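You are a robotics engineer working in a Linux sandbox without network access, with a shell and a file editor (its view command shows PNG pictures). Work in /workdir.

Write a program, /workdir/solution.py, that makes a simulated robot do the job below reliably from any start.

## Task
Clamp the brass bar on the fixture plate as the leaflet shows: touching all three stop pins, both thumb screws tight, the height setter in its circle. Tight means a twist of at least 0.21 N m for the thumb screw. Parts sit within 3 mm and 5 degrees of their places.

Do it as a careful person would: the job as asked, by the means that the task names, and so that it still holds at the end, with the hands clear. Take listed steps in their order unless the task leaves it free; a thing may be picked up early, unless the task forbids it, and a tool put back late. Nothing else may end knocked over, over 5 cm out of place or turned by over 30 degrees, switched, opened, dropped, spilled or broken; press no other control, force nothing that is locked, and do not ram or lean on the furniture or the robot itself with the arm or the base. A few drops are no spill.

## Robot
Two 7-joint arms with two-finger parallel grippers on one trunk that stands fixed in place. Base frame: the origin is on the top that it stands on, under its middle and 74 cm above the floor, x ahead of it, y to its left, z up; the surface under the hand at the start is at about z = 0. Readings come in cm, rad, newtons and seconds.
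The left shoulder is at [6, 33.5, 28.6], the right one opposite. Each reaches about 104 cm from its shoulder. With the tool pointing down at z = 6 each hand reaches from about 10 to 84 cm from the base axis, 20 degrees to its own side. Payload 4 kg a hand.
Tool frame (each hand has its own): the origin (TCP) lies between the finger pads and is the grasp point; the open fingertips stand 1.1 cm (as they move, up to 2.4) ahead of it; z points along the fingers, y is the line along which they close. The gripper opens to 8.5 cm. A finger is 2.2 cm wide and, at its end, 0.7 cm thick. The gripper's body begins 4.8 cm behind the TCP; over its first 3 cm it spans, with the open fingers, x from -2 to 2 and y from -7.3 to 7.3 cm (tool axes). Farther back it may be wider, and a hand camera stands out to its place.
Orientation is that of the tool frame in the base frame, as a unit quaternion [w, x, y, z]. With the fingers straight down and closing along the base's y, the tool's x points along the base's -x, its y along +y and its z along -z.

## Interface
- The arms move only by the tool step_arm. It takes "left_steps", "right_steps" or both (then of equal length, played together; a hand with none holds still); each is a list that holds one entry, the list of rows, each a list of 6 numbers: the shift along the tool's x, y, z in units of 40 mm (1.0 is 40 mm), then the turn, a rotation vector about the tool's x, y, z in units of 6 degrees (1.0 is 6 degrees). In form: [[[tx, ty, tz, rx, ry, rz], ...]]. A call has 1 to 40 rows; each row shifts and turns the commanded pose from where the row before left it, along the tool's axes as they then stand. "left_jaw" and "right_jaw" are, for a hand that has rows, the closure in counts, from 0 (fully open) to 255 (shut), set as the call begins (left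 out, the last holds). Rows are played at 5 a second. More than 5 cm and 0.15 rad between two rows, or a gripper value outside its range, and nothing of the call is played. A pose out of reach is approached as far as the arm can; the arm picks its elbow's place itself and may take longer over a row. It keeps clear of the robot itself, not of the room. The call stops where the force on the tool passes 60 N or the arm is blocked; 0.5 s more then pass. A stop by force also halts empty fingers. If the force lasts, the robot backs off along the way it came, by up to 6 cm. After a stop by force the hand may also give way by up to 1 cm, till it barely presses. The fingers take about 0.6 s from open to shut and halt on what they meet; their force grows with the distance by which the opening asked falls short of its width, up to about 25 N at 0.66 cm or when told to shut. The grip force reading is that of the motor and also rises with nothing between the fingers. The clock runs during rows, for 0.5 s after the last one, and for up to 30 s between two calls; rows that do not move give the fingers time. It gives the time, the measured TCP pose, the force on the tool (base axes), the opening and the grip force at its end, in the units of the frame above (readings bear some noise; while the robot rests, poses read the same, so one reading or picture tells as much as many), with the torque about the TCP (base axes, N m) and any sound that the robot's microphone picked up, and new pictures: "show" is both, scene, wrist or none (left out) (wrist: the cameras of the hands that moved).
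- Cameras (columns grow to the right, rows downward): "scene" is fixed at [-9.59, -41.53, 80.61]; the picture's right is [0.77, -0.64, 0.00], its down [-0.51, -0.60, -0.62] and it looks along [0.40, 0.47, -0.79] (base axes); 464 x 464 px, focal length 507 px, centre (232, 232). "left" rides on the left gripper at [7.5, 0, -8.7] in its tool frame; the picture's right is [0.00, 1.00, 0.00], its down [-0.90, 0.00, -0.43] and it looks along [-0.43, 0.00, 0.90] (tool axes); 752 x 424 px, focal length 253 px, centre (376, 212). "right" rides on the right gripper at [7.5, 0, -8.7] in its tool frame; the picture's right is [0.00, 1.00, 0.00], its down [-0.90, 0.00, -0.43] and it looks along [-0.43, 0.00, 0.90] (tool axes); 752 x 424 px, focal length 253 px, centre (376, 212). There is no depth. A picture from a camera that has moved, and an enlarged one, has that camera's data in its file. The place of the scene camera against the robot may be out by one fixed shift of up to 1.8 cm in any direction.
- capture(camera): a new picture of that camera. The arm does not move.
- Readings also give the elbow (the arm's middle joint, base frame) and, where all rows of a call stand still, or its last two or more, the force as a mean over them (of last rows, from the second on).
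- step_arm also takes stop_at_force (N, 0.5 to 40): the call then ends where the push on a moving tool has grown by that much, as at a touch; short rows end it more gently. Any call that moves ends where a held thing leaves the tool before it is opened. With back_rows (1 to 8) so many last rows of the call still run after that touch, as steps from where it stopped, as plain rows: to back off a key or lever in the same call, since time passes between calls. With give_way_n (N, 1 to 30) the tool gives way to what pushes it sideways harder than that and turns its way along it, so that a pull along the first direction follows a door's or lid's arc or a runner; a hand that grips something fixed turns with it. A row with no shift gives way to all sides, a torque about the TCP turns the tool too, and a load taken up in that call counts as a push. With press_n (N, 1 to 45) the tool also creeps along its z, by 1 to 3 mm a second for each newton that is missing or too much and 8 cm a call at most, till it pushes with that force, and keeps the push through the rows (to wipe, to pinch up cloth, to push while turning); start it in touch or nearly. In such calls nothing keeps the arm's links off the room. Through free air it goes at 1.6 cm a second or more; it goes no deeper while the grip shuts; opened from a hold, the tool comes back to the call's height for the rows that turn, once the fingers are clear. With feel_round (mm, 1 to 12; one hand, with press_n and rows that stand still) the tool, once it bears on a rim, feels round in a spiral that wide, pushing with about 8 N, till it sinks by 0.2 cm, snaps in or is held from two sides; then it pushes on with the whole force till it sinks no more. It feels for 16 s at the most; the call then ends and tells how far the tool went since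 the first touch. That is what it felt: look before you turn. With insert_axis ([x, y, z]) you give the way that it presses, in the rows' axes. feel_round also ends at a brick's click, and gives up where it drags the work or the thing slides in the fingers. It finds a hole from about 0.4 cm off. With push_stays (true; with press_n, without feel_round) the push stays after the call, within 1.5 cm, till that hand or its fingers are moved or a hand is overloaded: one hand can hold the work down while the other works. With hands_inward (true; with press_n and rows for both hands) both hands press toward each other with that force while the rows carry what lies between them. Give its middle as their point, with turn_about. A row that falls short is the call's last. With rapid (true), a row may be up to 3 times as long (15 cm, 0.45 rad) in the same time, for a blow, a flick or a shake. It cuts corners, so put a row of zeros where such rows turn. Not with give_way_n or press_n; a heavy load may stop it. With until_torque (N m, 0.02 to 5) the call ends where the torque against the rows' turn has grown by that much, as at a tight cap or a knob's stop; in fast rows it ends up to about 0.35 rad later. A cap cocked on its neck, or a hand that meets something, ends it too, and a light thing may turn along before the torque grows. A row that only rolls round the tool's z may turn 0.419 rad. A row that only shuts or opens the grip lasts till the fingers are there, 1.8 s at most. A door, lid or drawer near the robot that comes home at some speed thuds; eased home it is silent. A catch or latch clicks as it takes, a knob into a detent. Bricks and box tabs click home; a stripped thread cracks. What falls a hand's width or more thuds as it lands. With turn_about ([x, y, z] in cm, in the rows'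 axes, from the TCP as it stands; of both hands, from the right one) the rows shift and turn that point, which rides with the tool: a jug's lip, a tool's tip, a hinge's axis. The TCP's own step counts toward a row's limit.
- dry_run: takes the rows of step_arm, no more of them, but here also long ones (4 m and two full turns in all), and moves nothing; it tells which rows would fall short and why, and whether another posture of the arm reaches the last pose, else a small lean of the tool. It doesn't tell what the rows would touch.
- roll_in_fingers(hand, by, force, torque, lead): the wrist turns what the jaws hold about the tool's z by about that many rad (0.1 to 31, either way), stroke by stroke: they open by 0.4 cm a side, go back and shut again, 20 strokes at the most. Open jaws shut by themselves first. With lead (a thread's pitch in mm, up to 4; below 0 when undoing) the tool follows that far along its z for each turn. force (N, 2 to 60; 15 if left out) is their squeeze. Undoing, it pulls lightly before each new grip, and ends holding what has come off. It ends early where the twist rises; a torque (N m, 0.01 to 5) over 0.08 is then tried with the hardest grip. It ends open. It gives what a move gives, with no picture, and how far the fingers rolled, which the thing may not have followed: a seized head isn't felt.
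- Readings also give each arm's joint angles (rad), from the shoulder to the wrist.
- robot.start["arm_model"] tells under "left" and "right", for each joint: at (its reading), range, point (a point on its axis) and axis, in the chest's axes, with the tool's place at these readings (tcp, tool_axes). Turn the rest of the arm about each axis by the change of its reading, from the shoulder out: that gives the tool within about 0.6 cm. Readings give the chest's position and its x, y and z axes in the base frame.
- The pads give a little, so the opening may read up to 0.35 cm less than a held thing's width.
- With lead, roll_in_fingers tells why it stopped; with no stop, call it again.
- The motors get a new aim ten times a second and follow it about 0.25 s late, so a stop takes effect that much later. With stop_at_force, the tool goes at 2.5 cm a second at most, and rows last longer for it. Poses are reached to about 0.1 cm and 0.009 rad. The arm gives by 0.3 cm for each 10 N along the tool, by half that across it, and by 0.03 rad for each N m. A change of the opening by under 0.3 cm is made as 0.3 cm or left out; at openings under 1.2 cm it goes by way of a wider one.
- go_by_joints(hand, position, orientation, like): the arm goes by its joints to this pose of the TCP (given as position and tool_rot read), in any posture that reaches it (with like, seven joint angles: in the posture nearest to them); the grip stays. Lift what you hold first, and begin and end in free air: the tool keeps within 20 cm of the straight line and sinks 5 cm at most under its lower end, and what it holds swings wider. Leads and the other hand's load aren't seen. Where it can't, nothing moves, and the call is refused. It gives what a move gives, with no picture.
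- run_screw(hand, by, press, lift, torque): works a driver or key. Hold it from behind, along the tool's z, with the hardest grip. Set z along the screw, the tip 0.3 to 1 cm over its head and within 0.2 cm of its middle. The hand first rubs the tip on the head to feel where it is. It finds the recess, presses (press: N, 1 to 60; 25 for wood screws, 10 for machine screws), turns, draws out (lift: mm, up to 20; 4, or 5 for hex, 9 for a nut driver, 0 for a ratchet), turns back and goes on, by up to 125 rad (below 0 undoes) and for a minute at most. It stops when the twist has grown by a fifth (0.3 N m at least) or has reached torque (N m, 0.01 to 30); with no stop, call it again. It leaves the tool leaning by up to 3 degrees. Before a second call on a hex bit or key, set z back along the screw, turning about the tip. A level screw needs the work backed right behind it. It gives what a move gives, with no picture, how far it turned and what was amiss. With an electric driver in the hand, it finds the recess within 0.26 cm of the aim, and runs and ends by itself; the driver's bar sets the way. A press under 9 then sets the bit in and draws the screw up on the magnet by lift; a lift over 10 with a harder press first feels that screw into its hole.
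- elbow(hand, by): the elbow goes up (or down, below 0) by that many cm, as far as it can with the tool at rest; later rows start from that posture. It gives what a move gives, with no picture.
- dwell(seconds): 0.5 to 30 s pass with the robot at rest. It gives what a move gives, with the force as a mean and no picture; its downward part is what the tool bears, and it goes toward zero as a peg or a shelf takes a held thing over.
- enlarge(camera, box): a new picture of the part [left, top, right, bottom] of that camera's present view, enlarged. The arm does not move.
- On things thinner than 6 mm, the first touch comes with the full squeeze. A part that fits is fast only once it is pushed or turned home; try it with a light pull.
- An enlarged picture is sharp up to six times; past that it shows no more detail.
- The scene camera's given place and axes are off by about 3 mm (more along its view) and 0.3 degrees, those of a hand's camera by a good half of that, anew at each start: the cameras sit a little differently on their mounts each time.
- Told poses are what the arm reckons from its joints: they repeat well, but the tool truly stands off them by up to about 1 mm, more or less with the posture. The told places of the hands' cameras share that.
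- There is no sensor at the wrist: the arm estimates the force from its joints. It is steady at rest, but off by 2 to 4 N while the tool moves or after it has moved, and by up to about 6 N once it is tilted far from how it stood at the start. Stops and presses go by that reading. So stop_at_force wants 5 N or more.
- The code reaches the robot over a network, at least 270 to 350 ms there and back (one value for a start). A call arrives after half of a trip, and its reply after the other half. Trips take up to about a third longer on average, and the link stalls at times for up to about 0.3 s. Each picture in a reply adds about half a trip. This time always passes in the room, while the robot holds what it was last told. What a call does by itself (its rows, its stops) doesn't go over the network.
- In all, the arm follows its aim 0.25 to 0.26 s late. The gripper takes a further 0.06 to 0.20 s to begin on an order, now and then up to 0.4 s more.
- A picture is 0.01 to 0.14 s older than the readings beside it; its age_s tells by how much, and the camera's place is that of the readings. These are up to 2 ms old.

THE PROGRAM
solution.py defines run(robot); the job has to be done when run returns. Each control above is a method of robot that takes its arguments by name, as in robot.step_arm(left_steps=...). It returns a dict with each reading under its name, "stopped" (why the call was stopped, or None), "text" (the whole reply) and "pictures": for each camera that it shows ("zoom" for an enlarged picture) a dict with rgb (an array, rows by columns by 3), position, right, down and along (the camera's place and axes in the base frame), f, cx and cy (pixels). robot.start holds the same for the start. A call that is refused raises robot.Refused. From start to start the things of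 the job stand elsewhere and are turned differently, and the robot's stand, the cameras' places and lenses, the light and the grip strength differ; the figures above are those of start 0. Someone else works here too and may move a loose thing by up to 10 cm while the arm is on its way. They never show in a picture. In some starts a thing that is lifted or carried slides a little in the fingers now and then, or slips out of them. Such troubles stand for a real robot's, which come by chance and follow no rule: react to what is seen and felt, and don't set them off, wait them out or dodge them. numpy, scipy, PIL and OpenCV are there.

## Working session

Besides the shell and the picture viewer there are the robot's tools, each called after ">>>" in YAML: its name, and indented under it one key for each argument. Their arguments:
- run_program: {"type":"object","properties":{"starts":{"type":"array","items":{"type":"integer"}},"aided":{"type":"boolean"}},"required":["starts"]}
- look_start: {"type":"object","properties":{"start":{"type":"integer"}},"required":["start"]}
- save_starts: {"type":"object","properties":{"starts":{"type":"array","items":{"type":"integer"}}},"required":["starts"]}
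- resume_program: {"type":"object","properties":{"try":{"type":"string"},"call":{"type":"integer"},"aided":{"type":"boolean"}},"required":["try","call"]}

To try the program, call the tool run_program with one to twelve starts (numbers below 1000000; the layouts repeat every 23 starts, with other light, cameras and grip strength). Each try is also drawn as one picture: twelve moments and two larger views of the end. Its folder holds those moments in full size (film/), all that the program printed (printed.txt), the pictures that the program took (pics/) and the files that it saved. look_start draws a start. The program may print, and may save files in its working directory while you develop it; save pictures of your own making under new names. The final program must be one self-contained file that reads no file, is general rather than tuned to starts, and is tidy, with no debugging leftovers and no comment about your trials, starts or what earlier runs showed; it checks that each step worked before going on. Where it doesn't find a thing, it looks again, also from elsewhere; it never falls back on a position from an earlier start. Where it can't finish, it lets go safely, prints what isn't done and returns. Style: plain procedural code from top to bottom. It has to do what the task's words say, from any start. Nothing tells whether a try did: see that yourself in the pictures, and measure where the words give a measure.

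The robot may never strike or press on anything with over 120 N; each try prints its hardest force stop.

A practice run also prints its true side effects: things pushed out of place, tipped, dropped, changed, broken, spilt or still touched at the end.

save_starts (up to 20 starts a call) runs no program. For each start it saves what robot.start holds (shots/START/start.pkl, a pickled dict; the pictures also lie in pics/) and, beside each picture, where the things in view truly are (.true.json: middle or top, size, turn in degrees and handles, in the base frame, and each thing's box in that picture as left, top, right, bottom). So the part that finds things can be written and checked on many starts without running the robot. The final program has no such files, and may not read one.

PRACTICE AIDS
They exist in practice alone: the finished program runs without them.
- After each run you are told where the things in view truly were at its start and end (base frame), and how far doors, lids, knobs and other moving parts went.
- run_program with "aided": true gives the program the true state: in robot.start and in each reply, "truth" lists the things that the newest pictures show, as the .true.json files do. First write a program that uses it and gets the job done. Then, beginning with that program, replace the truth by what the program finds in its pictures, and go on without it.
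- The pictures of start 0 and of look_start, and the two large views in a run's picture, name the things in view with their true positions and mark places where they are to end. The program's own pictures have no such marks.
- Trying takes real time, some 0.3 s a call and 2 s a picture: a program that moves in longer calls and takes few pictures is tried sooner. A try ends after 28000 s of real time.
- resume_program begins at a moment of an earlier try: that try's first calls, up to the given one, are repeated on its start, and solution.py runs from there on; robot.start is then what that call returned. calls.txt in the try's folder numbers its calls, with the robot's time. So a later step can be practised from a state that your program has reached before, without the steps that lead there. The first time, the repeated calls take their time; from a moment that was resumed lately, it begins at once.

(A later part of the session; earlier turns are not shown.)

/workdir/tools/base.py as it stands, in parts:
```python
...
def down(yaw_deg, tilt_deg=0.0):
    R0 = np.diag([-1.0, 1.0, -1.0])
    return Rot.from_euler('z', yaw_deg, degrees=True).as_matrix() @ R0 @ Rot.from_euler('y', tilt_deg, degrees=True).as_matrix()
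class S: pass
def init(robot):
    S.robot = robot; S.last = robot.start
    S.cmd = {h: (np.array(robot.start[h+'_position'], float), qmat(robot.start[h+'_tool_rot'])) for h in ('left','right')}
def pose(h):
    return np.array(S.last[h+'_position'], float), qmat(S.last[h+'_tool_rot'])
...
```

>>> run_program:
  starts: [0,1,2,3,4,5,6,7,8,10,11]
  aided: true

```text
start 0: the program ran to its end; ended at 43 s after 14 calls; force stops 0; side effects: none; picture: runs/007_start0/film.png
truly, at the start (base frame, cm): rest button middle [18.8, 21.4, 1.1], turned 131.0 degrees; stop pin middle [15.9, 7.4, 1.8], turned 129.0 degrees; rest button middle [35.8, 4.4, 0.7], turned 79.0 degrees; stop pin middle [35.9, 14.6, 1.8], turned 34.0 degrees; rest button middle [40.9, 9.9, 1.1], turned 30.0 degrees; stop pin middle [40.0, 16.9, 1.8], turned 1.0 degrees; brass bar middle [22.3, -18.2, 0.6], turned -97.0 degrees; heel post middle [32.2, 18.6, 2.1], turned -118.0 degrees; clamp strap middle [12.5, 1.1, 0.6], turned 44.0 degrees; heel post middle [35.8, 0.5, 2.1], turned 142.0 degrees; clamp strap middle [38.2, -18.5, 0.6], turned 23.0 degrees; height setter middle [8.5, -21.8, 1.0], turned 27.0 degrees; thumb screw middle [37.6, -6.1, 1.6], turned 140.0 degrees; thumb screw middle [8.3, -9.8, 1.6], turned 72.0 degrees; clamping leaflet middle [55.9, 6.6, 13.3], turned -96.0 degrees
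truly, at the end (base frame, cm): rest button middle [18.8, 21.4, 1.1], turned 131.0 degrees; stop pin middle [15.9, 7.4, 1.8], turned 129.0 degrees; rest button middle [35.8, 4.4, 0.7], turned 79.0 degrees; stop pin middle [35.9, 14.6, 1.8], turned 34.0 degrees; rest button middle [40.9, 9.9, 1.1], turned 30.0 degrees; stop pin middle [40.0, 16.9, 1.8], turned 1.0 degrees; brass bar middle [22.3, -18.2, 0.6], turned -97.0 degrees; heel post middle [32.2, 18.6, 2.1], turned -118.0 degrees; clamp strap middle [12.5, 1.1, 0.6], turned 44.0 degrees; heel post middle [35.8, 0.5, 2.1], turned 142.0 degrees; clamp strap middle [38.2, -18.5, 0.6], turned 23.0 degrees; height setter middle [8.5, -21.8, 1.0], turned 27.0 degrees; thumb screw middle [37.6, -6.1, 1.6], turned 140.0 degrees; thumb screw middle [8.3, -9.8, 1.6], turned 72.0 degrees; speed knob middle [34.5, 63.5, 0.9], turned -90.0 degrees; cover middle [24.0, 66.5, 0.8], turned -90.0 degrees

start 1: the program ran to its end; ended at 43 s after 14 calls; force stops 0; side effects: none; picture: runs/007_start1/film.png
truly, at the start (base frame, cm): rest button middle [19.9, 25.7, 1.1], turned -179.0 degrees; stop pin middle [17.0, 11.5, 1.8], turned 163.0 degrees; rest button middle [19.1, 4.9, 1.1], turned -20.0 degrees; stop pin middle [42.3, 13.9, 1.8], turned -101.0 degrees; rest button middle [46.6, 9.7, 1.1], turned -127.0 degrees; stop pin middle [20.4, 14.8, 1.8], turned 28.0 degrees; brass bar middle [7.8, -19.3, 0.6], turned 147.0 degrees; heel post middle [27.5, 29.2, 3.1], turned 179.0 degrees; clamp strap middle [39.5, -44.2, 0.6], turned -102.0 degrees; heel post middle [47.4, 15.1, 2.1], turned 139.0 degrees; clamp strap middle [25.0, -20.0, 0.6], turned 173.0 degrees; height setter middle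 [41.5, -10.6, 1.0], turned -142.0 degrees; thumb screw middle [39.3, -21.6, 1.6], turned -44.0 degrees; thumb screw middle [28.2, -27.9, 1.6], turned -112.0 degrees; clamping leaflet middle [61.5, 1.3, 13.3], turned -92.0 degrees; speed knob middle [39.5, 58.5, 0.9], turned -90.0 degrees
truly, at the end (base frame, cm): rest button middle [19.9, 25.7, 1.1], turned -179.0 degrees; stop pin middle [17.0, 11.5, 1.8], turned 163.0 degrees; rest button middle [19.1, 4.9, 1.1], turned -20.0 degrees; stop pin middle [42.3, 13.9, 1.8], turned -101.0 degrees; rest button middle [46.6, 9.7, 1.1], turned -127.0 degrees; stop pin middle [20.4, 14.8, 1.8], turned 28.0 degrees; brass bar middle [7.8, -19.3, 0.6], turned 147.0 degrees; heel post middle [27.5, 29.2, 3.1], turned 179.0 degrees; clamp strap middle [39.5, -44.2, 0.6], turned -102.0 degrees; heel post middle [47.4, 15.1, 2.1], turned 139.0 degrees; clamp strap middle [25.0, -20.0, 0.6], turned 173.0 degrees; height setter middle [41.5, -10.6, 1.0], turned -142.0 degrees; thumb screw middle [39.3, -21.6, 1.6], turned -44.0 degrees; thumb screw middle [28.2, -27.9, 1.6], turned -112.0 degrees; speed knob middle [39.5, 58.5, 0.9], turned -90.0 degrees; cover middle [29.0, 61.5, 0.8], turned -90.0 degrees

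start 2: the program ran to its end; ended at 42 s after 14 calls; force stops 0; side effects: none; picture: runs/007_start2/film.png
truly, at the start (base frame, cm): rest button middle [43.4, -0.7, 1.1], turned 74.0 degrees; stop pin middle [45.7, 20.0, 1.8], turned -165.0 degrees; rest button middle [40.7, 2.9, 1.1], turned -16.0 degrees; rest button middle [44.9, 23.3, 1.1], turned 23.0 degrees; stop pin middle [26.3, -15.1, 1.8], turned 33.0 degrees; brass bar middle [26.1, -45.7, 0.6], turned 14.0 degrees; heel post middle [41.8, 9.2, 2.1], turned -100.0 degrees; clamp strap middle [26.3, -34.2, 0.6], turned 42.0 degrees; heel post middle [37.1, 38.3, 2.1], turned 148.0 degrees; clamp strap middle [14.7, -9.9, 0.6], turned 136.0 degrees; height setter middle [55.9, -15.4, 1.0], turned 175.0 degrees; thumb screw middle [32.6, -21.8, 1.6], turned 146.0 degrees; thumb screw middle [38.2, -40.1, 1.6], turned 132.0 degrees; clamping leaflet middle [58.5, 10.0, 13.3], turned -90.0 degrees
truly, at the end (base frame, cm): rest button middle [43.4, -0.7, 1.1], turned 74.0 degrees; stop pin middle [45.7, 20.0, 1.8], turned -165.0 degrees; rest button middle [40.7, 2.9, 1.1], turned -16.0 degrees; stop pin middle [20.8, 2.7, 1.8], turned 19.0 degrees; rest button middle [44.9, 23.3, 1.1], turned 23.0 degrees; stop pin middle [26.3, -15.1, 1.8], turned 33.0 degrees; brass bar middle [26.1, -45.7, 0.6], turned 14.0 degrees; heel post middle [41.8, 9.2, 2.1], turned -100.0 degrees; clamp strap middle [26.3, -34.2, 0.6], turned 42.0 degrees; heel post middle [37.1, 38.3, 2.1], turned 148.0 degrees; clamp strap middle [14.7, -9.9, 0.6], turned 136.0 degrees; thumb screw middle [32.6, -21.8, 1.6], turned 146.0 degrees; thumb screw middle [38.2, -40.1, 1.6], turned 132.0 degrees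; speed knob middle [39.5, 58.5, 0.9], turned -90.0 degrees; cover middle [29.0, 61.5, 0.8], turned -90.0 degrees; fan middle [39.5, 67.0, 1.4], turned -90.0 degrees

start 3: the program ran to its end; ended at 35 s after 14 calls; force stops 0; side effects: none; picture: runs/007_start3/film.png
truly, at the start (base frame, cm): rest button middle [42.8, 16.4, 1.1], turned -124.0 degrees; stop pin middle [20.3, 10.8, 1.8], turned 101.0 degrees; rest button middle [20.1, 41.6, 1.1], turned -176.0 degrees; stop pin middle [42.9, 46.7, 1.8], turned -136.0 degrees; rest button middle [9.7, 26.3, 1.1], turned 60.0 degrees; stop pin middle [37.5, 25.4, 1.8], turned 146.0 degrees; brass bar middle [13.4, 9.3, 0.6], turned -78.0 degrees; heel post middle [21.5, 24.4, 2.1], turned 85.0 degrees; clamp strap middle [54.9, -16.1, 0.6], turned 0.0 degrees; heel post middle [42.4, 40.6, 2.1], turned -59.0 degrees; clamp strap middle [42.0, -12.2, 0.6], turned 174.0 degrees; height setter middle [16.2, -7.6, 1.0], turned -179.0 degrees; thumb screw middle [31.2, -12.8, 1.6], turned -64.0 degrees; thumb screw middle [14.7, -16.7, 1.6], turned -40.0 degrees; clamping leaflet middle [59.2, 11.7, 13.3], turned -90.0 degrees; speed knob middle [39.5, 68.5, 0.9], turned -90.0 degrees
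truly, at the end (base frame, cm): rest button middle [42.8, 16.4, 1.1], turned -124.0 degrees; stop pin middle [20.3, 10.8, 1.8], turned 101.0 degrees; rest button middle [20.1, 41.6, 1.1], turned -176.0 degrees; stop pin middle [42.9, 46.7, 1.8], turned -136.0 degrees; rest button middle [9.7, 26.3, 1.1], turned 60.0 degrees; stop pin middle [37.5, 25.4, 1.8], turned 146.0 degrees; brass bar middle [13.4, 9.3, 0.6], turned -78.0 degrees; heel post middle [21.5, 24.4, 2.1], turned 85.0 degrees; clamp strap middle [54.9, -16.1, 0.6], turned 0.0 degrees; heel post middle [42.4, 40.6, 2.1], turned -59.0 degrees; clamp strap middle [42.0, -12.2, 0.6], turned 174.0 degrees; height setter middle [16.2, -7.6, 1.0], turned -179.0 degrees; thumb screw middle [31.2, -12.8, 1.6], turned -64.0 degrees; thumb screw middle [14.7, -16.7, 1.6], turned -40.0 degrees; speed knob middle [39.5, 68.5, 0.9], turned -90.0 degrees; cover middle [29.0, 71.5, 0.8], turned -90.0 degrees
stopped stopped in row 11 (right hand): the arm was blocked (upper arm on something outside); the commanded pose is now the measured one
stopped stopped in row 2 (right hand): the arm was blocked (upper arm on something outside); the commanded pose is now the measured one

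start 4: the program ran to its end; ended at 42 s after 14 calls; force stops 0; side effects: none; picture: runs/007_start4/film.png
truly, at the start (base frame, cm): rest button middle [19.3, 9.5, 1.1], turned -41.0 degrees; rest button middle [46.4, 18.3, 1.1], turned 72.0 degrees; stop pin middle [22.0, 40.0, 1.8], turned 97.0 degrees; rest button middle [47.0, 24.0, 1.1], turned -78.0 degrees; stop pin middle [26.4, 15.6, 1.8], turned 169.0 degrees; brass bar middle [16.7, -26.9, 0.6], turned 91.0 degrees; heel post middle [33.1, 18.8, 3.1], turned -61.0 degrees; clamp strap middle [44.3, 5.9, 0.6], turned 72.0 degrees; heel post middle [21.5, 23.7, 2.1], turned 21.0 degrees; clamp strap middle [40.4, -44.1, 0.6], turned 117.0 degrees; height setter middle [41.3, -24.8, 1.0], turned 116.0 degrees; thumb screw middle [23.0, -41.7, 1.6], turned -73.0 degrees; thumb screw middle [40.4, -13.0, 1.1], turned 13.0 degrees; clamping leaflet middle [59.6, -4.6, 13.3], turned -91.0 degrees; speed knob middle [39.5, 58.5, 0.9], turned -90.0 degrees
truly, at the end (base frame, cm): rest button middle [19.3, 9.5, 1.1], turned -41.0 degrees; stop pin middle [21.6, 27.9, 1.8], turned -57.0 degrees; rest button middle [46.4, 18.3, 1.1], turned 72.0 degrees; stop pin middle [22.0, 40.0, 1.8], turned 97.0 degrees; rest button middle [47.0, 24.0, 1.1], turned -78.0 degrees; stop pin middle [26.4, 15.6, 1.8], turned 169.0 degrees; brass bar middle [16.7, -26.9, 0.6], turned 91.0 degrees; heel post middle [33.1, 18.8, 3.1], turned -61.0 degrees; heel post middle [21.5, 23.7, 2.1], turned 21.0 degrees; clamp strap middle [40.4, -44.1, 0.6], turned 117.0 degrees; height setter middle [41.3, -24.8, 1.0], turned 116.0 degrees; thumb screw middle [23.0, -41.7, 1.6], turned -73.0 degrees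; speed knob middle [39.5, 58.5, 0.9], turned -90.0 degrees; cover middle [29.0, 61.5, 0.8], turned -90.0 degrees; fan middle [39.5, 67.0, 1.4], turned -90.0 degrees

start 5: the program ran to its end; ended at 40 s after 14 calls; force stops 0; side effects: none; picture: runs/007_start5/film.png
truly, at the start (base frame, cm): rest button middle [26.7, 43.2, 1.1], turned -134.0 degrees; stop pin middle [25.1, 47.1, 1.8], turned -138.0 degrees; rest button middle [18.9, 16.0, 1.1], turned -128.0 degrees; stop pin middle [40.3, 44.5, 0.6], turned 0.0 degrees; rest button middle [44.8, 34.6, 1.1], turned 24.0 degrees; stop pin middle [45.3, 27.8, 1.8], turned 50.0 degrees; brass bar middle [42.3, -35.9, 0.6], turned -164.0 degrees; heel post middle [43.8, 19.3, 2.1], turned 67.0 degrees; clamp strap middle [51.6, -21.6, 0.6], turned 162.0 degrees; heel post middle [43.7, 15.3, 2.1], turned 58.0 degrees; clamp strap middle [31.8, -12.6, 0.6], turned -91.0 degrees; height setter middle [25.7, -24.5, 1.0], turned -40.0 degrees; thumb screw middle [16.1, -26.9, 1.6], turned 79.0 degrees; thumb screw middle [42.7, 9.3, 1.6], turned -39.0 degrees; clamping leaflet middle [59.0, 11.7, 13.3], turned -88.0 degrees
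truly, at the end (base frame, cm): rest button middle [26.7, 43.2, 1.1], turned -134.0 degrees; stop pin middle [25.1, 47.1, 1.8], turned -138.0 degrees; rest button middle [18.9, 16.0, 1.1], turned -128.0 degrees; stop pin middle [40.3, 44.5, 0.6], turned 0.0 degrees; rest button middle [44.8, 34.6, 1.1], turned 24.0 degrees; stop pin middle [45.3, 27.8, 1.8], turned 50.0 degrees; brass bar middle [42.3, -35.9, 0.6], turned -164.0 degrees; clamp strap middle [51.6, -21.6, 0.6], turned 162.0 degrees; clamp strap middle [31.8, -12.6, 0.6], turned -91.0 degrees; height setter middle [25.7, -24.5, 1.0], turned -40.0 degrees; thumb screw middle [16.1, -26.9, 1.6], turned 79.0 degrees; cover middle [29.0, 71.5, 0.8], turned -90.0 degrees
stopped stopped in row 12 (right hand): the arm was blocked (upper arm on something outside); the commanded pose is now the measured one
stopped stopped in row 11 (right hand): the arm was blocked (hand on something outside); the commanded pose is now the measured one

start 6: the program ran to its end; ended at 44 s after 14 calls; force stops 0; side effects: none; picture: runs/007_start6/film.png
truly, at the start (base frame, cm): rest button middle [16.0, 5.3, 1.1], turned 169.0 degrees; stop pin middle [48.3, 23.4, 1.8], turned 90.0 degrees; rest button middle [28.3, 36.4, 1.1], turned -40.0 degrees; stop pin middle [57.2, 23.2, 1.8], turned -28.0 degrees; rest button middle [15.9, 29.3, 1.1], turned -114.0 degrees; stop pin middle [41.7, 17.8, 1.8], turned 61.0 degrees; brass bar middle [29.6, -22.7, 0.6], turned -89.0 degrees; heel post middle [34.4, 35.8, 2.1], turned 55.0 degrees; clamp strap middle [38.3, -25.5, 0.6], turned -112.0 degrees; heel post middle [12.7, 21.2, 2.1], turned -166.0 degrees; clamp strap middle [17.1, -4.3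, 0.6], turned 147.0 degrees; height setter middle [11.2, -26.2, 1.0], turned 19.0 degrees; thumb screw middle [5.3, -18.2, 1.6], turned -7.0 degrees; thumb screw middle [40.2, -42.3, 1.6], turned -171.0 degrees; clamping leaflet middle [56.1, -6.5, 13.3], turned -92.0 degrees
truly, at the end (base frame, cm): rest button middle [16.0, 5.3, 1.1], turned 169.0 degrees; stop pin middle [48.3, 23.4, 1.8], turned 90.0 degrees; rest button middle [28.3, 36.4, 1.1], turned -40.0 degrees; stop pin middle [57.2, 23.2, 1.8], turned -28.0 degrees; rest button middle [15.9, 29.3, 1.1], turned -114.0 degrees; stop pin middle [41.7, 17.8, 1.8], turned 61.0 degrees; brass bar middle [29.6, -22.7, 0.6], turned -89.0 degrees; heel post middle [34.4, 35.8, 2.1], turned 55.0 degrees; clamp strap middle [38.3, -25.5, 0.6], turned -112.0 degrees; heel post middle [12.7, 21.2, 2.1], turned -166.0 degrees; clamp strap middle [17.1, -4.3, 0.6], turned 147.0 degrees; height setter middle [11.2, -26.2, 1.0], turned 19.0 degrees; thumb screw middle [5.3, -18.2, 1.6], turned -7.0 degrees; thumb screw middle [40.2, -42.3, 1.6], turned -171.0 degrees; cover middle [29.0, 61.5, 0.8], turned -90.0 degrees; fan middle [39.5, 67.0, 1.4], turned -90.0 degrees

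start 7: the program ran to its end; ended at 40 s after 14 calls; force stops 0; side effects: none; picture: runs/007_start7/film.png
truly, at the start (base frame, cm): rest button middle [45.7, 16.4, 1.1], turned 110.0 degrees; stop pin middle [5.1, 9.4, 1.8], turned 60.0 degrees; rest button middle [14.7, 9.8, 1.1], turned 143.0 degrees; stop pin middle [21.8, 8.5, 0.6], turned -66.0 degrees; rest button middle [20.4, -0.6, 1.1], turned -111.0 degrees; stop pin middle [50.1, 25.9, 1.8], turned 167.0 degrees; brass bar middle [30.1, -52.8, 0.6], turned -3.0 degrees; heel post middle [33.6, 4.5, 2.1], turned 36.0 degrees; clamp strap middle [27.4, -29.2, 0.6], turned -17.0 degrees; heel post middle [12.3, 19.3, 2.1], turned 116.0 degrees; clamp strap middle [44.8, -31.5, 0.6], turned 59.0 degrees; height setter middle [14.3, -36.3, 1.0], turned -40.0 degrees; thumb screw middle [47.8, -44.6, 1.6], turned -37.0 degrees; thumb screw middle [37.6, -35.8, 1.6], turned -95.0 degrees; clamping leaflet middle [61.5, -10.2, 13.3], turned -86.0 degrees
truly, at the end (base frame, cm): rest button middle [45.7, 16.4, 1.1], turned 110.0 degrees; stop pin middle [5.1, 9.4, 1.8], turned 60.0 degrees; rest button middle [14.7, 9.8, 1.1], turned 143.0 degrees; stop pin middle [21.8, 8.5, 0.6], turned -66.0 degrees; rest button middle [20.4, -0.6, 1.1], turned -111.0 degrees; stop pin middle [50.1, 25.9, 1.8], turned 167.0 degrees; brass bar middle [30.1, -52.8, 0.6], turned -3.0 degrees; heel post middle [33.6, 4.5, 2.1], turned 36.0 degrees; clamp strap middle [27.4, -29.2, 0.6], turned -17.0 degrees; heel post middle [12.3, 19.3, 2.1], turned 116.0 degrees; clamp strap middle [44.8, -31.5, 0.6], turned 59.0 degrees; height setter middle [14.3, -36.3, 1.0], turned -40.0 degrees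; thumb screw middle [47.8, -44.6, 1.6], turned -37.0 degrees; thumb screw middle [37.6, -35.8, 1.6], turned -95.0 degrees; cover middle [29.0, 51.5, 0.8], turned -90.0 degrees; fan middle [39.5, 57.0, 1.4], turned -90.0 degrees

start 8: the program ran to its end; ended at 35 s after 14 calls; force stops 0; side effects: none; picture: runs/007_start8/film.png
truly, at the start (base frame, cm): rest button middle [9.4, 17.7, 1.1], turned -45.0 degrees; stop pin middle [10.1, 9.8, 1.8], turned -126.0 degrees; rest button middle [13.7, -2.0, 1.1], turned -177.0 degrees; stop pin middle [47.1, 15.1, 1.8], turned 150.0 degrees; rest button middle [19.0, -12.1, 1.1], turned 119.0 degrees; stop pin middle [16.6, 24.6, 1.8], turned 172.0 degrees; brass bar middle [22.7, -46.3, 0.6], turned -79.0 degrees; heel post middle [49.2, 0.9, 2.1], turned 155.0 degrees; clamp strap middle [48.3, -49.9, 0.6], turned -82.0 degrees; heel post middle [49.2, 10.7, 2.1], turned -30.0 degrees; clamp strap middle [42.3, -24.6, 0.6], turned -122.0 degrees; height setter middle [12.3, -10.1, 1.0], turned 112.0 degrees; thumb screw middle [17.1, -33.1, 1.6], turned -73.0 degrees; thumb screw middle [32.4, -32.4, 1.6], turned 13.0 degrees; clamping leaflet middle [62.2, -16.3, 13.3], turned -91.0 degrees
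truly, at the end (base frame, cm): rest button middle [9.4, 17.7, 1.1], turned -45.0 degrees; stop pin middle [10.1, 9.8, 1.8], turned -126.0 degrees; rest button middle [13.7, -2.0, 1.1], turned -177.0 degrees; stop pin middle [47.1, 15.1, 1.8], turned 150.0 degrees; rest button middle [19.0, -12.1, 1.1], turned 119.0 degrees; stop pin middle [16.6, 24.6, 1.8], turned 172.0 degrees; brass bar middle [22.7, -46.3, 0.6], turned -79.0 degrees; heel post middle [49.2, 0.9, 2.1], turned 155.0 degrees; clamp strap middle [48.3, -49.9, 0.6], turned -82.0 degrees; heel post middle [49.2, 10.7, 2.1], turned -30.0 degrees; clamp strap middle [42.3, -24.6, 0.6], turned -122.0 degrees; height setter middle [12.3, -10.1, 1.0], turned 112.0 degrees; thumb screw middle [17.1, -33.1, 1.6], turned -73.0 degrees; thumb screw middle [32.4, -32.4, 1.6], turned 13.0 degrees; cover middle [29.0, 51.5, 0.8], turned -90.0 degrees; fan middle [39.5, 57.0, 1.4], turned -90.0 degrees

start 10: the program ran to its end; ended at 44 s after 14 calls; force stops 0; side effects: none; picture: runs/007_start10/film.png
truly, at the start (base frame, cm): rest button middle [12.5, 15.3, 1.1], turned 157.0 degrees; stop pin middle [39.8, 13.2, 0.6], turned -103.0 degrees; rest button middle [26.7, 43.2, 1.1], turned 30.0 degrees; stop pin middle [40.8, 21.8, 1.8], turned -28.0 degrees; rest button middle [20.3, 2.4, 1.1], turned -159.0 degrees; stop pin middle [44.6, 17.0, 0.6], turned 115.0 degrees; brass bar middle [19.6, -23.0, 0.6], turned -151.0 degrees; heel post middle [32.6, 50.6, 2.1], turned -82.0 degrees; clamp strap middle [17.3, -4.8, 0.6], turned -32.0 degrees; heel post middle [20.4, 18.6, 2.1], turned -2.0 degrees; clamp strap middle [34.1, -32.5, 0.6], turned -156.0 degrees; height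 setter middle [29.8, -16.7, 1.0], turned 126.0 degrees; thumb screw middle [39.8, -3.3, 1.6], turned -124.0 degrees; thumb screw middle [44.6, -16.4, 1.6], turned -104.0 degrees; clamping leaflet middle [56.7, 11.7, 13.3], turned -91.0 degrees
truly, at the end (base frame, cm): rest button middle [12.5, 15.3, 1.1], turned 157.0 degrees; stop pin middle [39.8, 13.2, 0.6], turned -103.0 degrees; rest button middle [26.7, 43.2, 1.1], turned 30.0 degrees; stop pin middle [40.8, 21.8, 1.8], turned -28.0 degrees; rest button middle [20.3, 2.4, 1.1], turned -159.0 degrees; stop pin middle [44.6, 17.0, 0.6], turned 115.0 degrees; brass bar middle [19.6, -23.0, 0.6], turned -151.0 degrees; heel post middle [32.6, 50.6, 2.1], turned -82.0 degrees; clamp strap middle [17.3, -4.8, 0.6], turned -32.0 degrees; heel post middle [20.4, 18.6, 2.1], turned -2.0 degrees; clamp strap middle [34.1, -32.5, 0.6], turned -156.0 degrees; height setter middle [29.8, -16.7, 1.0], turned 126.0 degrees; thumb screw middle [39.8, -3.3, 1.6], turned -124.0 degrees; thumb screw middle [44.6, -16.4, 1.6], turned -104.0 degrees; speed knob middle [39.5, 68.5, 0.9], turned -90.0 degrees; cover middle [29.0, 71.5, 0.8], turned -90.0 degrees
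stopped stopped in row 12 (right hand): the arm was blocked (upper arm on something outside); the commanded pose is now the measured one
stopped stopped in row 10 (right hand): the arm was blocked (hand on something outside); the commanded pose is now the measured one

start 11: the program ran to its end; ended at 36 s after 14 calls; force stops 0; side effects: none; picture: runs/007_start11/film.png
truly, at the start (base frame, cm): rest button middle [38.8, 7.1, 1.1], turned -26.0 degrees; stop pin middle [43.1, 14.1, 1.8], turned 75.0 degrees; rest button middle [3.4, 19.8, 1.1], turned 127.0 degrees; stop pin middle [39.7, 28.0, 1.8], turned 179.0 degrees; rest button middle [14.6, 14.0, 1.1], turned -124.0 degrees; stop pin middle [15.0, 5.9, 1.8], turned -86.0 degrees; brass bar middle [12.6, -22.4, 0.6], turned -97.0 degrees; heel post middle [25.0, 14.8, 2.1], turned 158.0 degrees; clamp strap middle [41.6, -45.0, 0.6], turned -122.0 degrees; heel post middle [10.2, -2.8, 2.1], turned -26.0 degrees; clamp strap middle [41.6, -2.3, 0.6], turned -78.0 degrees; height setter middle [38.1, -25.8, 1.0], turned -92.0 degrees; thumb screw middle [15.6, -36.2, 1.6], turned -159.0 degrees; thumb screw middle [21.5, -27.5, 1.6], turned -102.0 degrees; clamping leaflet middle [56.8, -8.7, 13.3], turned -88.0 degrees
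truly, at the end (base frame, cm): rest button middle [3.4, 19.8, 1.1], turned 127.0 degrees; rest button middle [14.6, 14.0, 1.1], turned -124.0 degrees; stop pin middle [15.0, 5.9, 1.8], turned -86.0 degrees; brass bar middle [12.6, -22.4, 0.6], turned -97.0 degrees; heel post middle [25.0, 14.8, 2.1], turned 158.0 degrees; clamp strap middle [41.6, -45.0, 0.6], turned -122.0 degrees; heel post middle [10.2, -2.8, 2.1], turned -26.0 degrees; clamp strap middle [41.6, -2.3, 0.6], turned -78.0 degrees; height setter middle [38.1, -25.8, 1.0], turned -92.0 degrees; thumb screw middle [15.6, -36.2, 1.6], turned -159.0 degrees; thumb screw middle [21.5, -27.5, 1.6], turned -102.0 degrees; speed knob middle [34.5, 58.5, 0.9], turned -90.0 degrees; cover middle [24.0, 61.5, 0.8], turned -90.0 degrees; fan middle [34.5, 67.0, 1.4], turned -90.0 degrees
```

```bash
cd /workdir; ls runs
```

```text
002_start1
004_start0
005_start0
006_start9
007_start0
007_start1
007_start10
007_start11
007_start2
007_start3
007_start4
007_start5
007_start6
007_start7
007_start8
```

```bash
cd /workdir; cat > tools/ld.py <<'E'
import pickle, glob, numpy as np, cv2
def load(s):
    d = sorted(glob.glob(f'/workdir/runs/00[678]_start{s}/log.pkl'))[-1]
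    start, log = pickle.load(open(d,'rb'))
    views=[(h,start) for h in ('left','right')]+[(h,r) for h,r in log if r['pictures']]
    truth={}
    for h,r in views:
        for t in r.get('truth',[]): truth[(t['name'],tuple(t['centre']))]=t
    return start, views, list(truth.values())
def project(pic,P):
    d=np.asarray(P,float)-pic['position']; z=d@pic['along']
    return np.stack([pic['cx']+pic['f']*(d@pic['right'])/z, pic['cy']+pic['f']*(d@pic['down'])/z],-1), z
E
python3 - <<'E'
import sys; sys.path.insert(0,'tools')
from ld import *
outs=[]
for s in (3,9,8):
    start,views,truth=load(s)
    X,Y=np.meshgrid(np.arange(85,-25,-0.25),np.arange(85,-95,-0.25),indexing='ij')
    P=np.stack([X,Y,0*X],-1); st=[]
    for h,r in views:
        pic=r['pictures'][h]; uv,z=project(pic,P)
        im=cv2.remap(pic['rgb'],(uv[...,0]-.5).astype('f4'),(uv[...,1]-.5).astype('f4'),cv2.INTER_LINEAR).astype('f4')
        ok=(z>0)&(uv[...,0]>0)&(uv[...,0]<752)&(uv[...,1]>0)&((uv[...,1]<245)|((abs(uv[...,0]-376)<80)&(uv[...,1]<370)))
        im[~ok]=np.nan; st.append(im)
    m=np.nan_to_num(np.nanmedian(np.array(st),0)).astype('u1').copy()
    for y in range(-90,90,10): cv2.putText(m,str(y),(int((85-y)*4)-10,12),0,0.35,(0,255,0))
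    for x in range(-20,90,10): cv2.putText(m,str(x),(0,int((85-x)*4)+4),0,0.35,(0,255,0))
    outs.append(m)
    for h,r in views: 
        if s==3 and h=='right': print(r['right_position'],r['right_elbow'],r['right_joint angles'])
outs.append(cv2.resize(cv2.imread('runs/007_start3/film/11_35s.png')[...,::-1],(440,440)) if glob.glob('runs/007_start3/film/11_35s.png') else outs[0][:,:440])
outs[3]=np.pad(outs[3],((0,0),(0,280),(0,0)))
cv2.imwrite('view/a.png',np.vstack([np.hstack(outs[:2]),np.hstack(outs[2:])])[...,::-1])
E
```

```text
[37.58, 1.61, 32.31] [16.49, -21.31, 67.61] [0.874, 0.382, 0.072, 1.328, -0.028, 1.433, 2.337]
[37.93, -29.99, 31.99] [7.6, -33.0, 70.59] [0.349, 0.031, 0.272, 1.787, -0.012, 1.323, 3.067]
[39.98, -7.99, 31.95] [15.39, -26.5, 69.09] [0.653, 0.274, 0.028, 1.496, -0.007, 1.374, 2.517]
[24.05, -10.09, 32.01] [5.5, -34.39, 70.61] [0.881, -0.033, -0.017, 1.852, 0.0, 1.321, 0.668]
[20.06, -12.05, 31.99] [2.63, -37.22, 70.29] [0.782, -0.126, -0.162, 1.93, -0.024, 1.333, -0.935]
[31.61, -34.04, 31.88] [4.7, -48.51, 67.71] [1.431, -0.389, 1.044, 1.948, 0.347, 1.424, 0.648]
[31.07, -34.58, 31.85] [4.01, -48.51, 67.69] [1.391, -0.391, 1.004, 1.962, 0.358, 1.429, 0.609]<stdin>:13: RuntimeWarning: All-NaN slice encountered
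```

View /workdir/view/a.png

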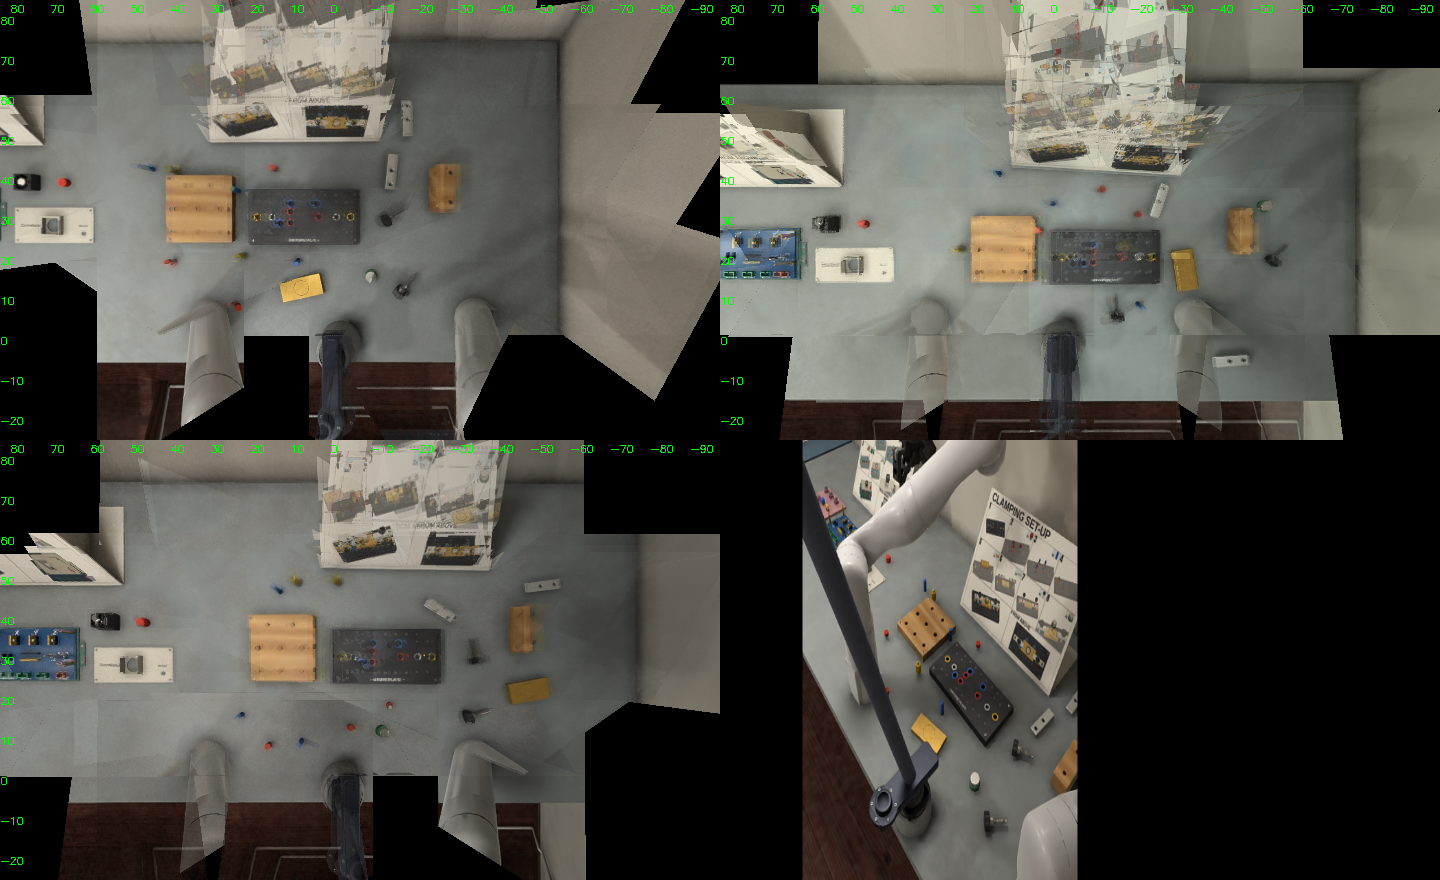

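```bash
cd /workdir
python3 - <<'E'
import sys; sys.path.insert(0,'tools')
from ld import *
from base import *
np.set_printoptions(precision=2,suppress=True,linewidth=150)
def fk(m,q):
    R=np.eye(3); t=np.zeros(3); pts=[];axs=[]
    for i in range(7):
        p=R@np.array(m['point'][i])+t; a=R@np.array(m['axis'][i]); a/=np.linalg.norm(a)
        pts.append(p);axs.append(a)
        Ri=Rot.from_rotvec(a*(q[i]-m['at'][i])).as_matrix(); R=Ri@R; t=Ri@(t-p)+p
    return R@np.array(m['tcp'])+t+[0,0,28.59], R@np.array(m['tool_axes']).T, np.array(pts)+[0,0,28.59], np.array(axs)
for s in (9,3):
    d = sorted(glob.glob(f'/workdir/runs/00[678]_start{s}/log.pkl'))[-1]
    start, log = pickle.load(open(d,'rb'))
    prev=start
    for h,r in log:
        m=start['arm_model'][h]; q=np.array(prev[h+'_joint angles']); q1=np.array(r[h+'_joint angles'])
        p0,R0,_,_=fk(m,q); p1,R1,_,_=fk(m,q1); rv=Rot.from_matrix(R1@R0.T).as_rotvec()
        for k in range(1,101):
            pt=p0+(p1-p0)*k/100; Rt=Rot.from_rotvec(rv*k/100).as_matrix()@R0
            for it in range(2):
                p,R,pts,axs=fk(m,q)
                J=np.vstack([np.cross(axs,p-pts).T/100,axs.T]); e=np.r_[(pt-p)/100,Rot.from_matrix(Rt@R.T).as_rotvec()]
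                q=q+np.linalg.pinv(J)@e
        print(s,h,'from',np.array(prev[h+'_joint angles'])[:3],'true',q1[:3],'pinv',q[:3],'fkerr',p1-r[h+'_position'],np.array(r[h+'_elbow']))
        prev=r
for h in ('left','right'):
    p,R,pts,axs=fk(start['arm_model'][h],np.zeros(7)); print(p,R,pts,axs,sep='\n')
E
```

```text
9 left from [ 0.11  0.35 -0.56] true [-0.32  0.06 -0.43] pinv [-0.31  0.06 -0.43] fkerr [-0.    0.02  0.02] [ 7.9 34.3 70.6]
9 right from [-0.58  0.54 -1.27] true [-1.1   0.35 -1.55] pinv [-1.1   0.36 -1.56] fkerr [-0.04 -0.01  0.01] [ 11.21 -45.79  68.4 ]
9 left from [-0.32  0.06 -0.43] true [ 0.18  0.33 -0.62] pinv [ 0.19  0.33 -0.62] fkerr [-0.03  0.06 -0.  ] [19.31 31.21 68.5 ]
9 left from [ 0.18  0.33 -0.62] true [ 0.35 -0.02 -0.54] pinv [ 0.35 -0.02 -0.54] fkerr [ 0.02 -0.    0.05] [ 5.   34.01 70.59]
9 left from [ 0.35 -0.02 -0.54] true [ 0.24 -0.14 -0.61] pinv [ 0.23 -0.15 -0.63] fkerr [0.03 0.02 0.04] [-0.09 35.19 70.21]
9 left from [ 0.24 -0.14 -0.61] true [ 1.53 -0.43  1.36] pinv [0.04 0.02 0.34] fkerr [ 0.03 -0.02  0.03] [ 6.29 50.21 66.99]
9 left from [ 1.53 -0.43  1.36] true [ 0.46 -0.46  0.91] pinv [ 0.47 -0.46  0.92] fkerr [0.02 0.02 0.06] [-9.89 41.69 66.6 ]
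9 left from [ 0.46 -0.46  0.91] true [ 0.81 -0.19  0.98] pinv [ 0.81 -0.19  0.98] fkerr [-0.03 -0.01 -0.02] [ 1.5  38.89 70.01]
9 right from [-1.09  0.35 -1.54] true [-0.1   0.5  -1.17] pinv [-0.1   0.5  -1.18] fkerr [-0.05  0.03 -0.02] [ 25.4  -35.91  65.8 ]
9 right from [-0.1   0.5  -1.17] true [-0.09 -0.01 -0.97] pinv [-0.11 -0.01 -0.99] fkerr [-0.04  0.05  0.04] [  5.  -33.7  70.7]
9 right from [-0.09 -0.01 -0.97] true [-0.36 -0.27 -1.  ] pinv [-0.34 -0.26 -1.  ] fkerr [-0.01  0.    0.01] [ -5.31 -29.6   68.98]
9 right from [-0.36 -0.27 -1.  ] true [-0.3   0.02 -0.01] pinv [-0.35  0.03 -0.05] fkerr [-0.   -0.06  0.04] [  6.82 -33.79  70.6 ]
9 right from [-0.3   0.02 -0.01] true [-0.64 -0.18  0.25] pinv [-0.66 -0.18  0.23] fkerr [-0.03 -0.04 -0.01] [ -0.41 -29.    70.  ]
9 right from [-0.64 -0.18  0.25] true [-0.38 -0.07 -0.04] pinv [-0.39 -0.07 -0.05] fkerr [ 0.01 -0.01  0.02] [  2.99 -32.39  70.5 ]
3 left from [0.06 0.26 0.57] true [1.51 0.11 1.57] pinv [0.44 0.03 0.37] fkerr [-0.01 -0.05  0.01] [ 7.52 27.9  70.3 ]
3 right from [0.87 0.38 0.07] true [0.35 0.03 0.27] pinv [0.41 0.03 0.33] fkerr [0.05 0.03 0.04] [  7.6  -33.    70.59]
3 left from [1.5  0.11 1.57] true [1.51 0.71 1.68] pinv [1.46 0.48 1.31] fkerr [ 0.01  0.02 -0.03] [ 8.82  5.29 60.09]
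3 left from [1.51 0.71 1.68] true [1.49 1.06 2.18] pinv [1.65 0.76 1.87] fkerr [-0.01  0.   -0.06] [10.59 -3.71 48.8 ]
3 left from [1.49 1.06 2.18] true [1.49 1.06 2.18] pinv [1.49 1.06 2.18] fkerr [-0.02 -0.01  0.01] [10.59 -3.71 48.8 ]
3 left from [1.49 1.06 2.18] true [0.58 1.06 2.33] pinv [0.72 0.9  2.2 ] fkerr [ 0.02 -0.02 -0.02] [37.7  14.02 48.78]
3 left from [0.58 1.06 2.33] true [0.59 1.06 2.34] pinv [0.59 1.06 2.34] fkerr [ 0.01 -0.03  0.02] [37.6  13.92 48.8 ]
3 left from [0.59 1.06 2.34] true [0.59 1.06 2.34] pinv [0.59 1.06 2.34] fkerr [-0.    0.03  0.02] [37.6  13.92 48.8 ]
3 right from [0.35 0.03 0.27] true [0.65 0.27 0.03] pinv [0.68 0.27 0.07] fkerr [-0.04 -0.01 -0.03] [ 15.39 -26.5   69.09]
3 right from [0.65 0.27 0.03] true [ 0.88 -0.03 -0.02] pinv [ 0.92 -0.03  0.02] fkerr [-0.02 -0.05 -0.04] [  5.5  -34.39  70.61]
3 right from [ 0.88 -0.03 -0.02] true [ 0.78 -0.13 -0.16] pinv [ 0.81 -0.13 -0.14] fkerr [0.02 0.05 0.05] [  2.63 -37.22  70.29]
3 right from [ 0.78 -0.13 -0.16] true [ 1.43 -0.39  1.04] pinv [ 0.67 -0.15  0.6 ] fkerr [-0.02  0.02 -0.02] [  4.7  -48.51  67.71]
3 right from [ 1.43 -0.39  1.04] true [ 1.39 -0.39  1.  ] pinv [ 1.39 -0.39  1.  ] fkerr [-0.02  0.   -0.02] [  4.01 -48.51  67.69]
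3 right from [ 1.39 -0.39  1.  ] true [ 1.2  -0.37  1.15] pinv [ 1.2  -0.37  1.15] fkerr [ 0.03 -0.01  0.05] [  1.5  -47.1   67.99]
[  6.01  32.87 133.05]
[[-1. -0.  0.]
 [ 0. -1.  0.]
 [ 0.  0.  1.]]
[[  6.    33.    15.76]
 [  6.    33.54  28.59]
 [  6.    34.18  49.63]
 [  6.    33.54  70.67]
 [  6.    32.9   91.51]
 [  6.    32.88 102.1 ]
 [  6.    32.87 118.84]]
[[ 0.  0. -1.]
 [-0.  1.  0.]
 [-0. -0.  1.]
 [ 0.  1. -0.]
 [ 0.  0.  1.]
 [ 0.  1. -0.]
 [ 0.  0.  1.]]
[  6.   -32.86 133.05]
[[-1.  0.  0.]
 [-0. -1. -0.]
 [ 0. -0.  1.]]
[[  6.   -33.    15.76]
 [  6.   -33.53  28.59]
 [  6.   -34.17  49.63]
 [  6.   -33.54  70.67]
 [  6.   -32.9   91.51]
 [  6.01 -32.89 102.1 ]
 [  6.   -32.87 118.84]]
[[ 0.  0.  1.]
 [ 0.  1.  0.]
 [-0. -0. -1.]
 [-0.  1.  0.]
 [ 0.  0. -1.]
 [ 0.  1.  0.]
 [-0.  0. -1.]]
```

```bash
cd /workdir
cat >> tools/base.py <<'E'
def rz(a): return Rot.from_euler('z', a).as_matrix()
def ry(a): return Rot.from_euler('y', a).as_matrix()
def ik(h, p, R, j3=0.0):
    s = 1 if h == 'left' else -1
    L1, L2, L3 = 42.08, 31.43, 30.95
    d = np.array(p, float) - L3*R[:, 2] - [6, 33*s, 28.59]
    q4 = np.arccos(np.clip((d@d-L1*L1-L2*L2)/(2*L1*L2), -1, 1))
    v = np.array([L2*np.sin(q4)*np.cos(j3), L2*np.sin(q4)*np.sin(j3), L1+L2*np.cos(q4)])
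    q2 = np.arccos(np.clip(d[2]/np.hypot(v[0], v[2]), -1, 1)) - np.arctan2(v[0], v[2])
    az = np.arctan2(d[1], d[0]) - np.arctan2(v[1], np.cos(q2)*v[0]+np.sin(q2)*v[2])
    M = (rz(az)@ry(q2)@rz(j3)@ry(q4)).T @ R @ np.diag([-1., -1, 1])
    a, b, c = Rot.from_matrix(M).as_euler('ZYZ')
    w = lambda x: (x+np.pi) % (2*np.pi) - np.pi
    sols = [np.array([-s*az, q2, s*j3, q4, s*a, b, s*c]), np.array([-s*az, q2, s*j3, q4, s*w(a+np.pi), -b, s*w(c+np.pi)])]
    return sorted(sols, key=lambda q: abs(q[4])+10*(abs(q[6])>3.0))
def goj(h, p, R, j3=0.0, say=True):
    q = ik(h, p, R, j3)[0]; q0 = np.array(S.last[h+'_joint angles']); t0 = S.last['time_s']
    x, y, z, w = Rot.from_matrix(R).as_quat()
    try:
        S.last = S.robot.go_by_joints(hand=h, position=[float(v) for v in p], orientation=[float(w), float(x), float(y), float(z)], like=[float(v) for v in q])
    except S.robot.Refused as e:
        print('refused', p, q.round(2), e); return
    r = S.last
    if say: print(h, 'dt %.1f dq %.2f' % (r['time_s']-t0, abs(q-q0).max()), 'qerr %.2f' % abs(q-r[h+'_joint angles']).max(), 'perr', (np.array(r[h+'_position'])-p).round(2), 'rerr %.4f' % Rot.from_matrix(R.T@pose(h)[1]).magnitude(), r['stopped'])
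    return r
def px(pic, P):
    d = np.array(P, float) - pic['position']
    z = d @ pic['along']
    return pic['cx'] + pic['f']*(d @ pic['right'])/z, pic['cy'] + pic['f']*(d @ pic['down'])/z
def campic(h):
    p, R = pose(h)
    return dict(position=p+R@[7.5,0,-8.7], right=R@[0,1,0], down=R@[-0.9027,0,-0.4302], along=R@[-0.4302,0,0.9027], f=252.9, cx=376, cy=212)
def zoom(h, P, w):
    u, v = px(campic(h), P); hh = w*424/752
    l = int(np.clip(u-w/2, 0, 752-w)); t = int(np.clip(v-hh/2, 0, 424-hh))
    return S.robot.enlarge(camera=h, box=[l, t, int(l+w), int(t+hh)])['pictures']['zoom']
def jaw(h, c, n=4):
    S.last = S.robot.step_arm(**{h+'_steps': [[[0]*6]*n], h+'_jaw': int(c)}); return S.last
E
cat > exp1.py <<'E'
def run(robot):
    init(robot); log = []
    r = goj('left', [32, 30, 30], down(150))
    print(r['text'][-300:])
    goj('right', [33, -15, 20], down(-90))
    goj('left', [33, 12, 18], down(-90, -64.5))
    for c in (0, 130, 200, 255):
        r = jaw('right', c); print(c, r['right_opening'], r['right_grip_force'], r['time_s'])
        log.append(('side', r, zoom('left', [33,-15,24], 300)))
    goj('right', [33, -15, 20], down(-180))
    log.append(('side', S.last, zoom('left', [33,-15,30], 480)))
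    log.append(('side', S.last, zoom('left', [33,-15,24], 300)))
    for c in (0, 50, 100, 150, 180, 200, 220, 240):
        r = jaw('right', c); print(c, r['right_opening'], end='; ')
    jaw('right', 0)
    goj('left', [32, 40, 30], down(150))
    for yaw in (-60, -120, -180, -240, -300):
        R = down(yaw); p = np.array([26.5, 3.5, 16.]) + R[:, 0]*(-4)
        r = goj('right', p, R)
        log.append(('plate', r, zoom('right', [26.5, 3.5, 2], 400)))
        for P in ([26.5, 9.5, 2], [26.5, -2.5, 2]):
            log.append(('plate', r, zoom('right', P, 220)))
    pickle.dump(log, open('log.pkl', 'wb'))
E
cat tools/base.py exp1.py > solution.py
```

```text
(no output)
```

>>> run_program:
  starts: [0]

```text
start 0: the program ran to its end; ended at 96 s after 44 calls; force stops 0; side effects: none; picture: runs/008_start0/film.png
truly, at the start (base frame, cm): rest button middle [18.8, 21.4, 1.1], turned 131.0 degrees; stop pin middle [15.9, 7.4, 1.8], turned 129.0 degrees; rest button middle [35.8, 4.4, 0.7], turned 79.0 degrees; stop pin middle [35.9, 14.6, 1.8], turned 34.0 degrees; rest button middle [40.9, 9.9, 1.1], turned 30.0 degrees; stop pin middle [40.0, 16.9, 1.8], turned 1.0 degrees; brass bar middle [22.3, -18.2, 0.6], turned -97.0 degrees; heel post middle [32.2, 18.6, 2.1], turned -118.0 degrees; clamp strap middle [12.5, 1.1, 0.6], turned 44.0 degrees; heel post middle [35.8, 0.5, 2.1], turned 142.0 degrees; clamp strap middle [38.2, -18.5, 0.6], turned 23.0 degrees; height setter middle [8.5, -21.8, 1.0], turned 27.0 degrees; thumb screw middle [37.6, -6.1, 1.6], turned 140.0 degrees; thumb screw middle [8.3, -9.8, 1.6], turned 72.0 degrees; clamping leaflet middle [55.9, 6.6, 13.3], turned -96.0 degrees
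truly, at the end (base frame, cm): rest button middle [18.8, 21.4, 1.1], turned 131.0 degrees; stop pin middle [15.9, 7.4, 1.8], turned 129.0 degrees; rest button middle [35.8, 4.4, 0.7], turned 79.0 degrees; stop pin middle [35.9, 14.6, 1.8], turned 34.0 degrees; rest button middle [40.9, 9.9, 1.1], turned 30.0 degrees; stop pin middle [40.0, 16.9, 1.8], turned 1.0 degrees; brass bar middle [22.3, -18.2, 0.6], turned -97.0 degrees; heel post middle [32.2, 18.6, 2.1], turned -118.0 degrees; clamp strap middle [12.5, 1.1, 0.6], turned 44.0 degrees; heel post middle [35.8, 0.5, 2.1], turned 142.0 degrees; clamp strap middle [38.2, -18.5, 0.6], turned 23.0 degrees; height setter middle [8.5, -21.8, 1.0], turned 27.0 degrees; thumb screw middle [37.6, -6.1, 1.6], turned 140.0 degrees; thumb screw middle [8.3, -9.8, 1.6], turned 72.0 degrees; clamping leaflet middle [55.9, 6.6, 13.3], turned -96.0 degrees; speed knob middle [34.5, 63.5, 0.9], turned -90.0 degrees
left dt 7.4 dq 2.27 qerr 0.08 perr [ 0.01  0.02 -0.02] rerr 0.0046 None
0, 0.2, 0.0]
right_ft_torque: [-0.04, -0.01, 0.0]
right_opening: 8.51
right_grip_force: 0.1
right_joint angles: [-0.183, 0.318, -0.785, 1.592, 0.229, 1.326, 2.508]
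right_elbow: [18.39, -36.02, 68.7]
chest position: [-0.01, -0.01, 28.59]
chest axes: [[1.0, 0.0, 0.0], [0.0, 1.0, 0.0], [0.0, 0.0, 1.0]]
right dt 5.5 dq 1.53 qerr 0.05 perr [0.03 0.   0.04] rerr 0.0047 None
left dt 4.8 dq 1.27 qerr 0.01 perr [-0.02 -0.03  0.  ] rerr 0.0052 None
0 8.51 0.0 19.4
130 4.14 0.0 22.3
200 1.82 0.0 24.8
255 0.0 20.6 27.5
right dt 6.2 dq 1.56 qerr 0.01 perr [0.02 0.01 0.  ] rerr 0.0045 None
0 8.51; 50 6.84; 100 5.24; 150 3.53; 180 2.51; 200 1.82; 220 1.1; 240 0.46; left dt 4.7 dq 1.28 qerr 0.02 perr [0.04 0.04 0.01] rerr 0.0066 None
right dt 6.0 dq 1.70 qerr 0.01 perr [0.01 0.   0.  ] rerr 0.0027 None
right dt 6.3 dq 1.13 qerr 0.02 perr [ 0.04  0.03 -0.01] rerr 0.0044 None
right dt 6.1 dq 1.14 qerr 0.01 perr [-0.06  0.   -0.02] rerr 0.0028 None
right dt 5.8 dq 1.04 qerr 0.04 perr [ 0.01  0.02 -0.02] rerr 0.0018 None
right dt 11.9 dq 3.16 qerr 0.14 perr [0.03 0.03 0.03] rerr 0.0027 None
```

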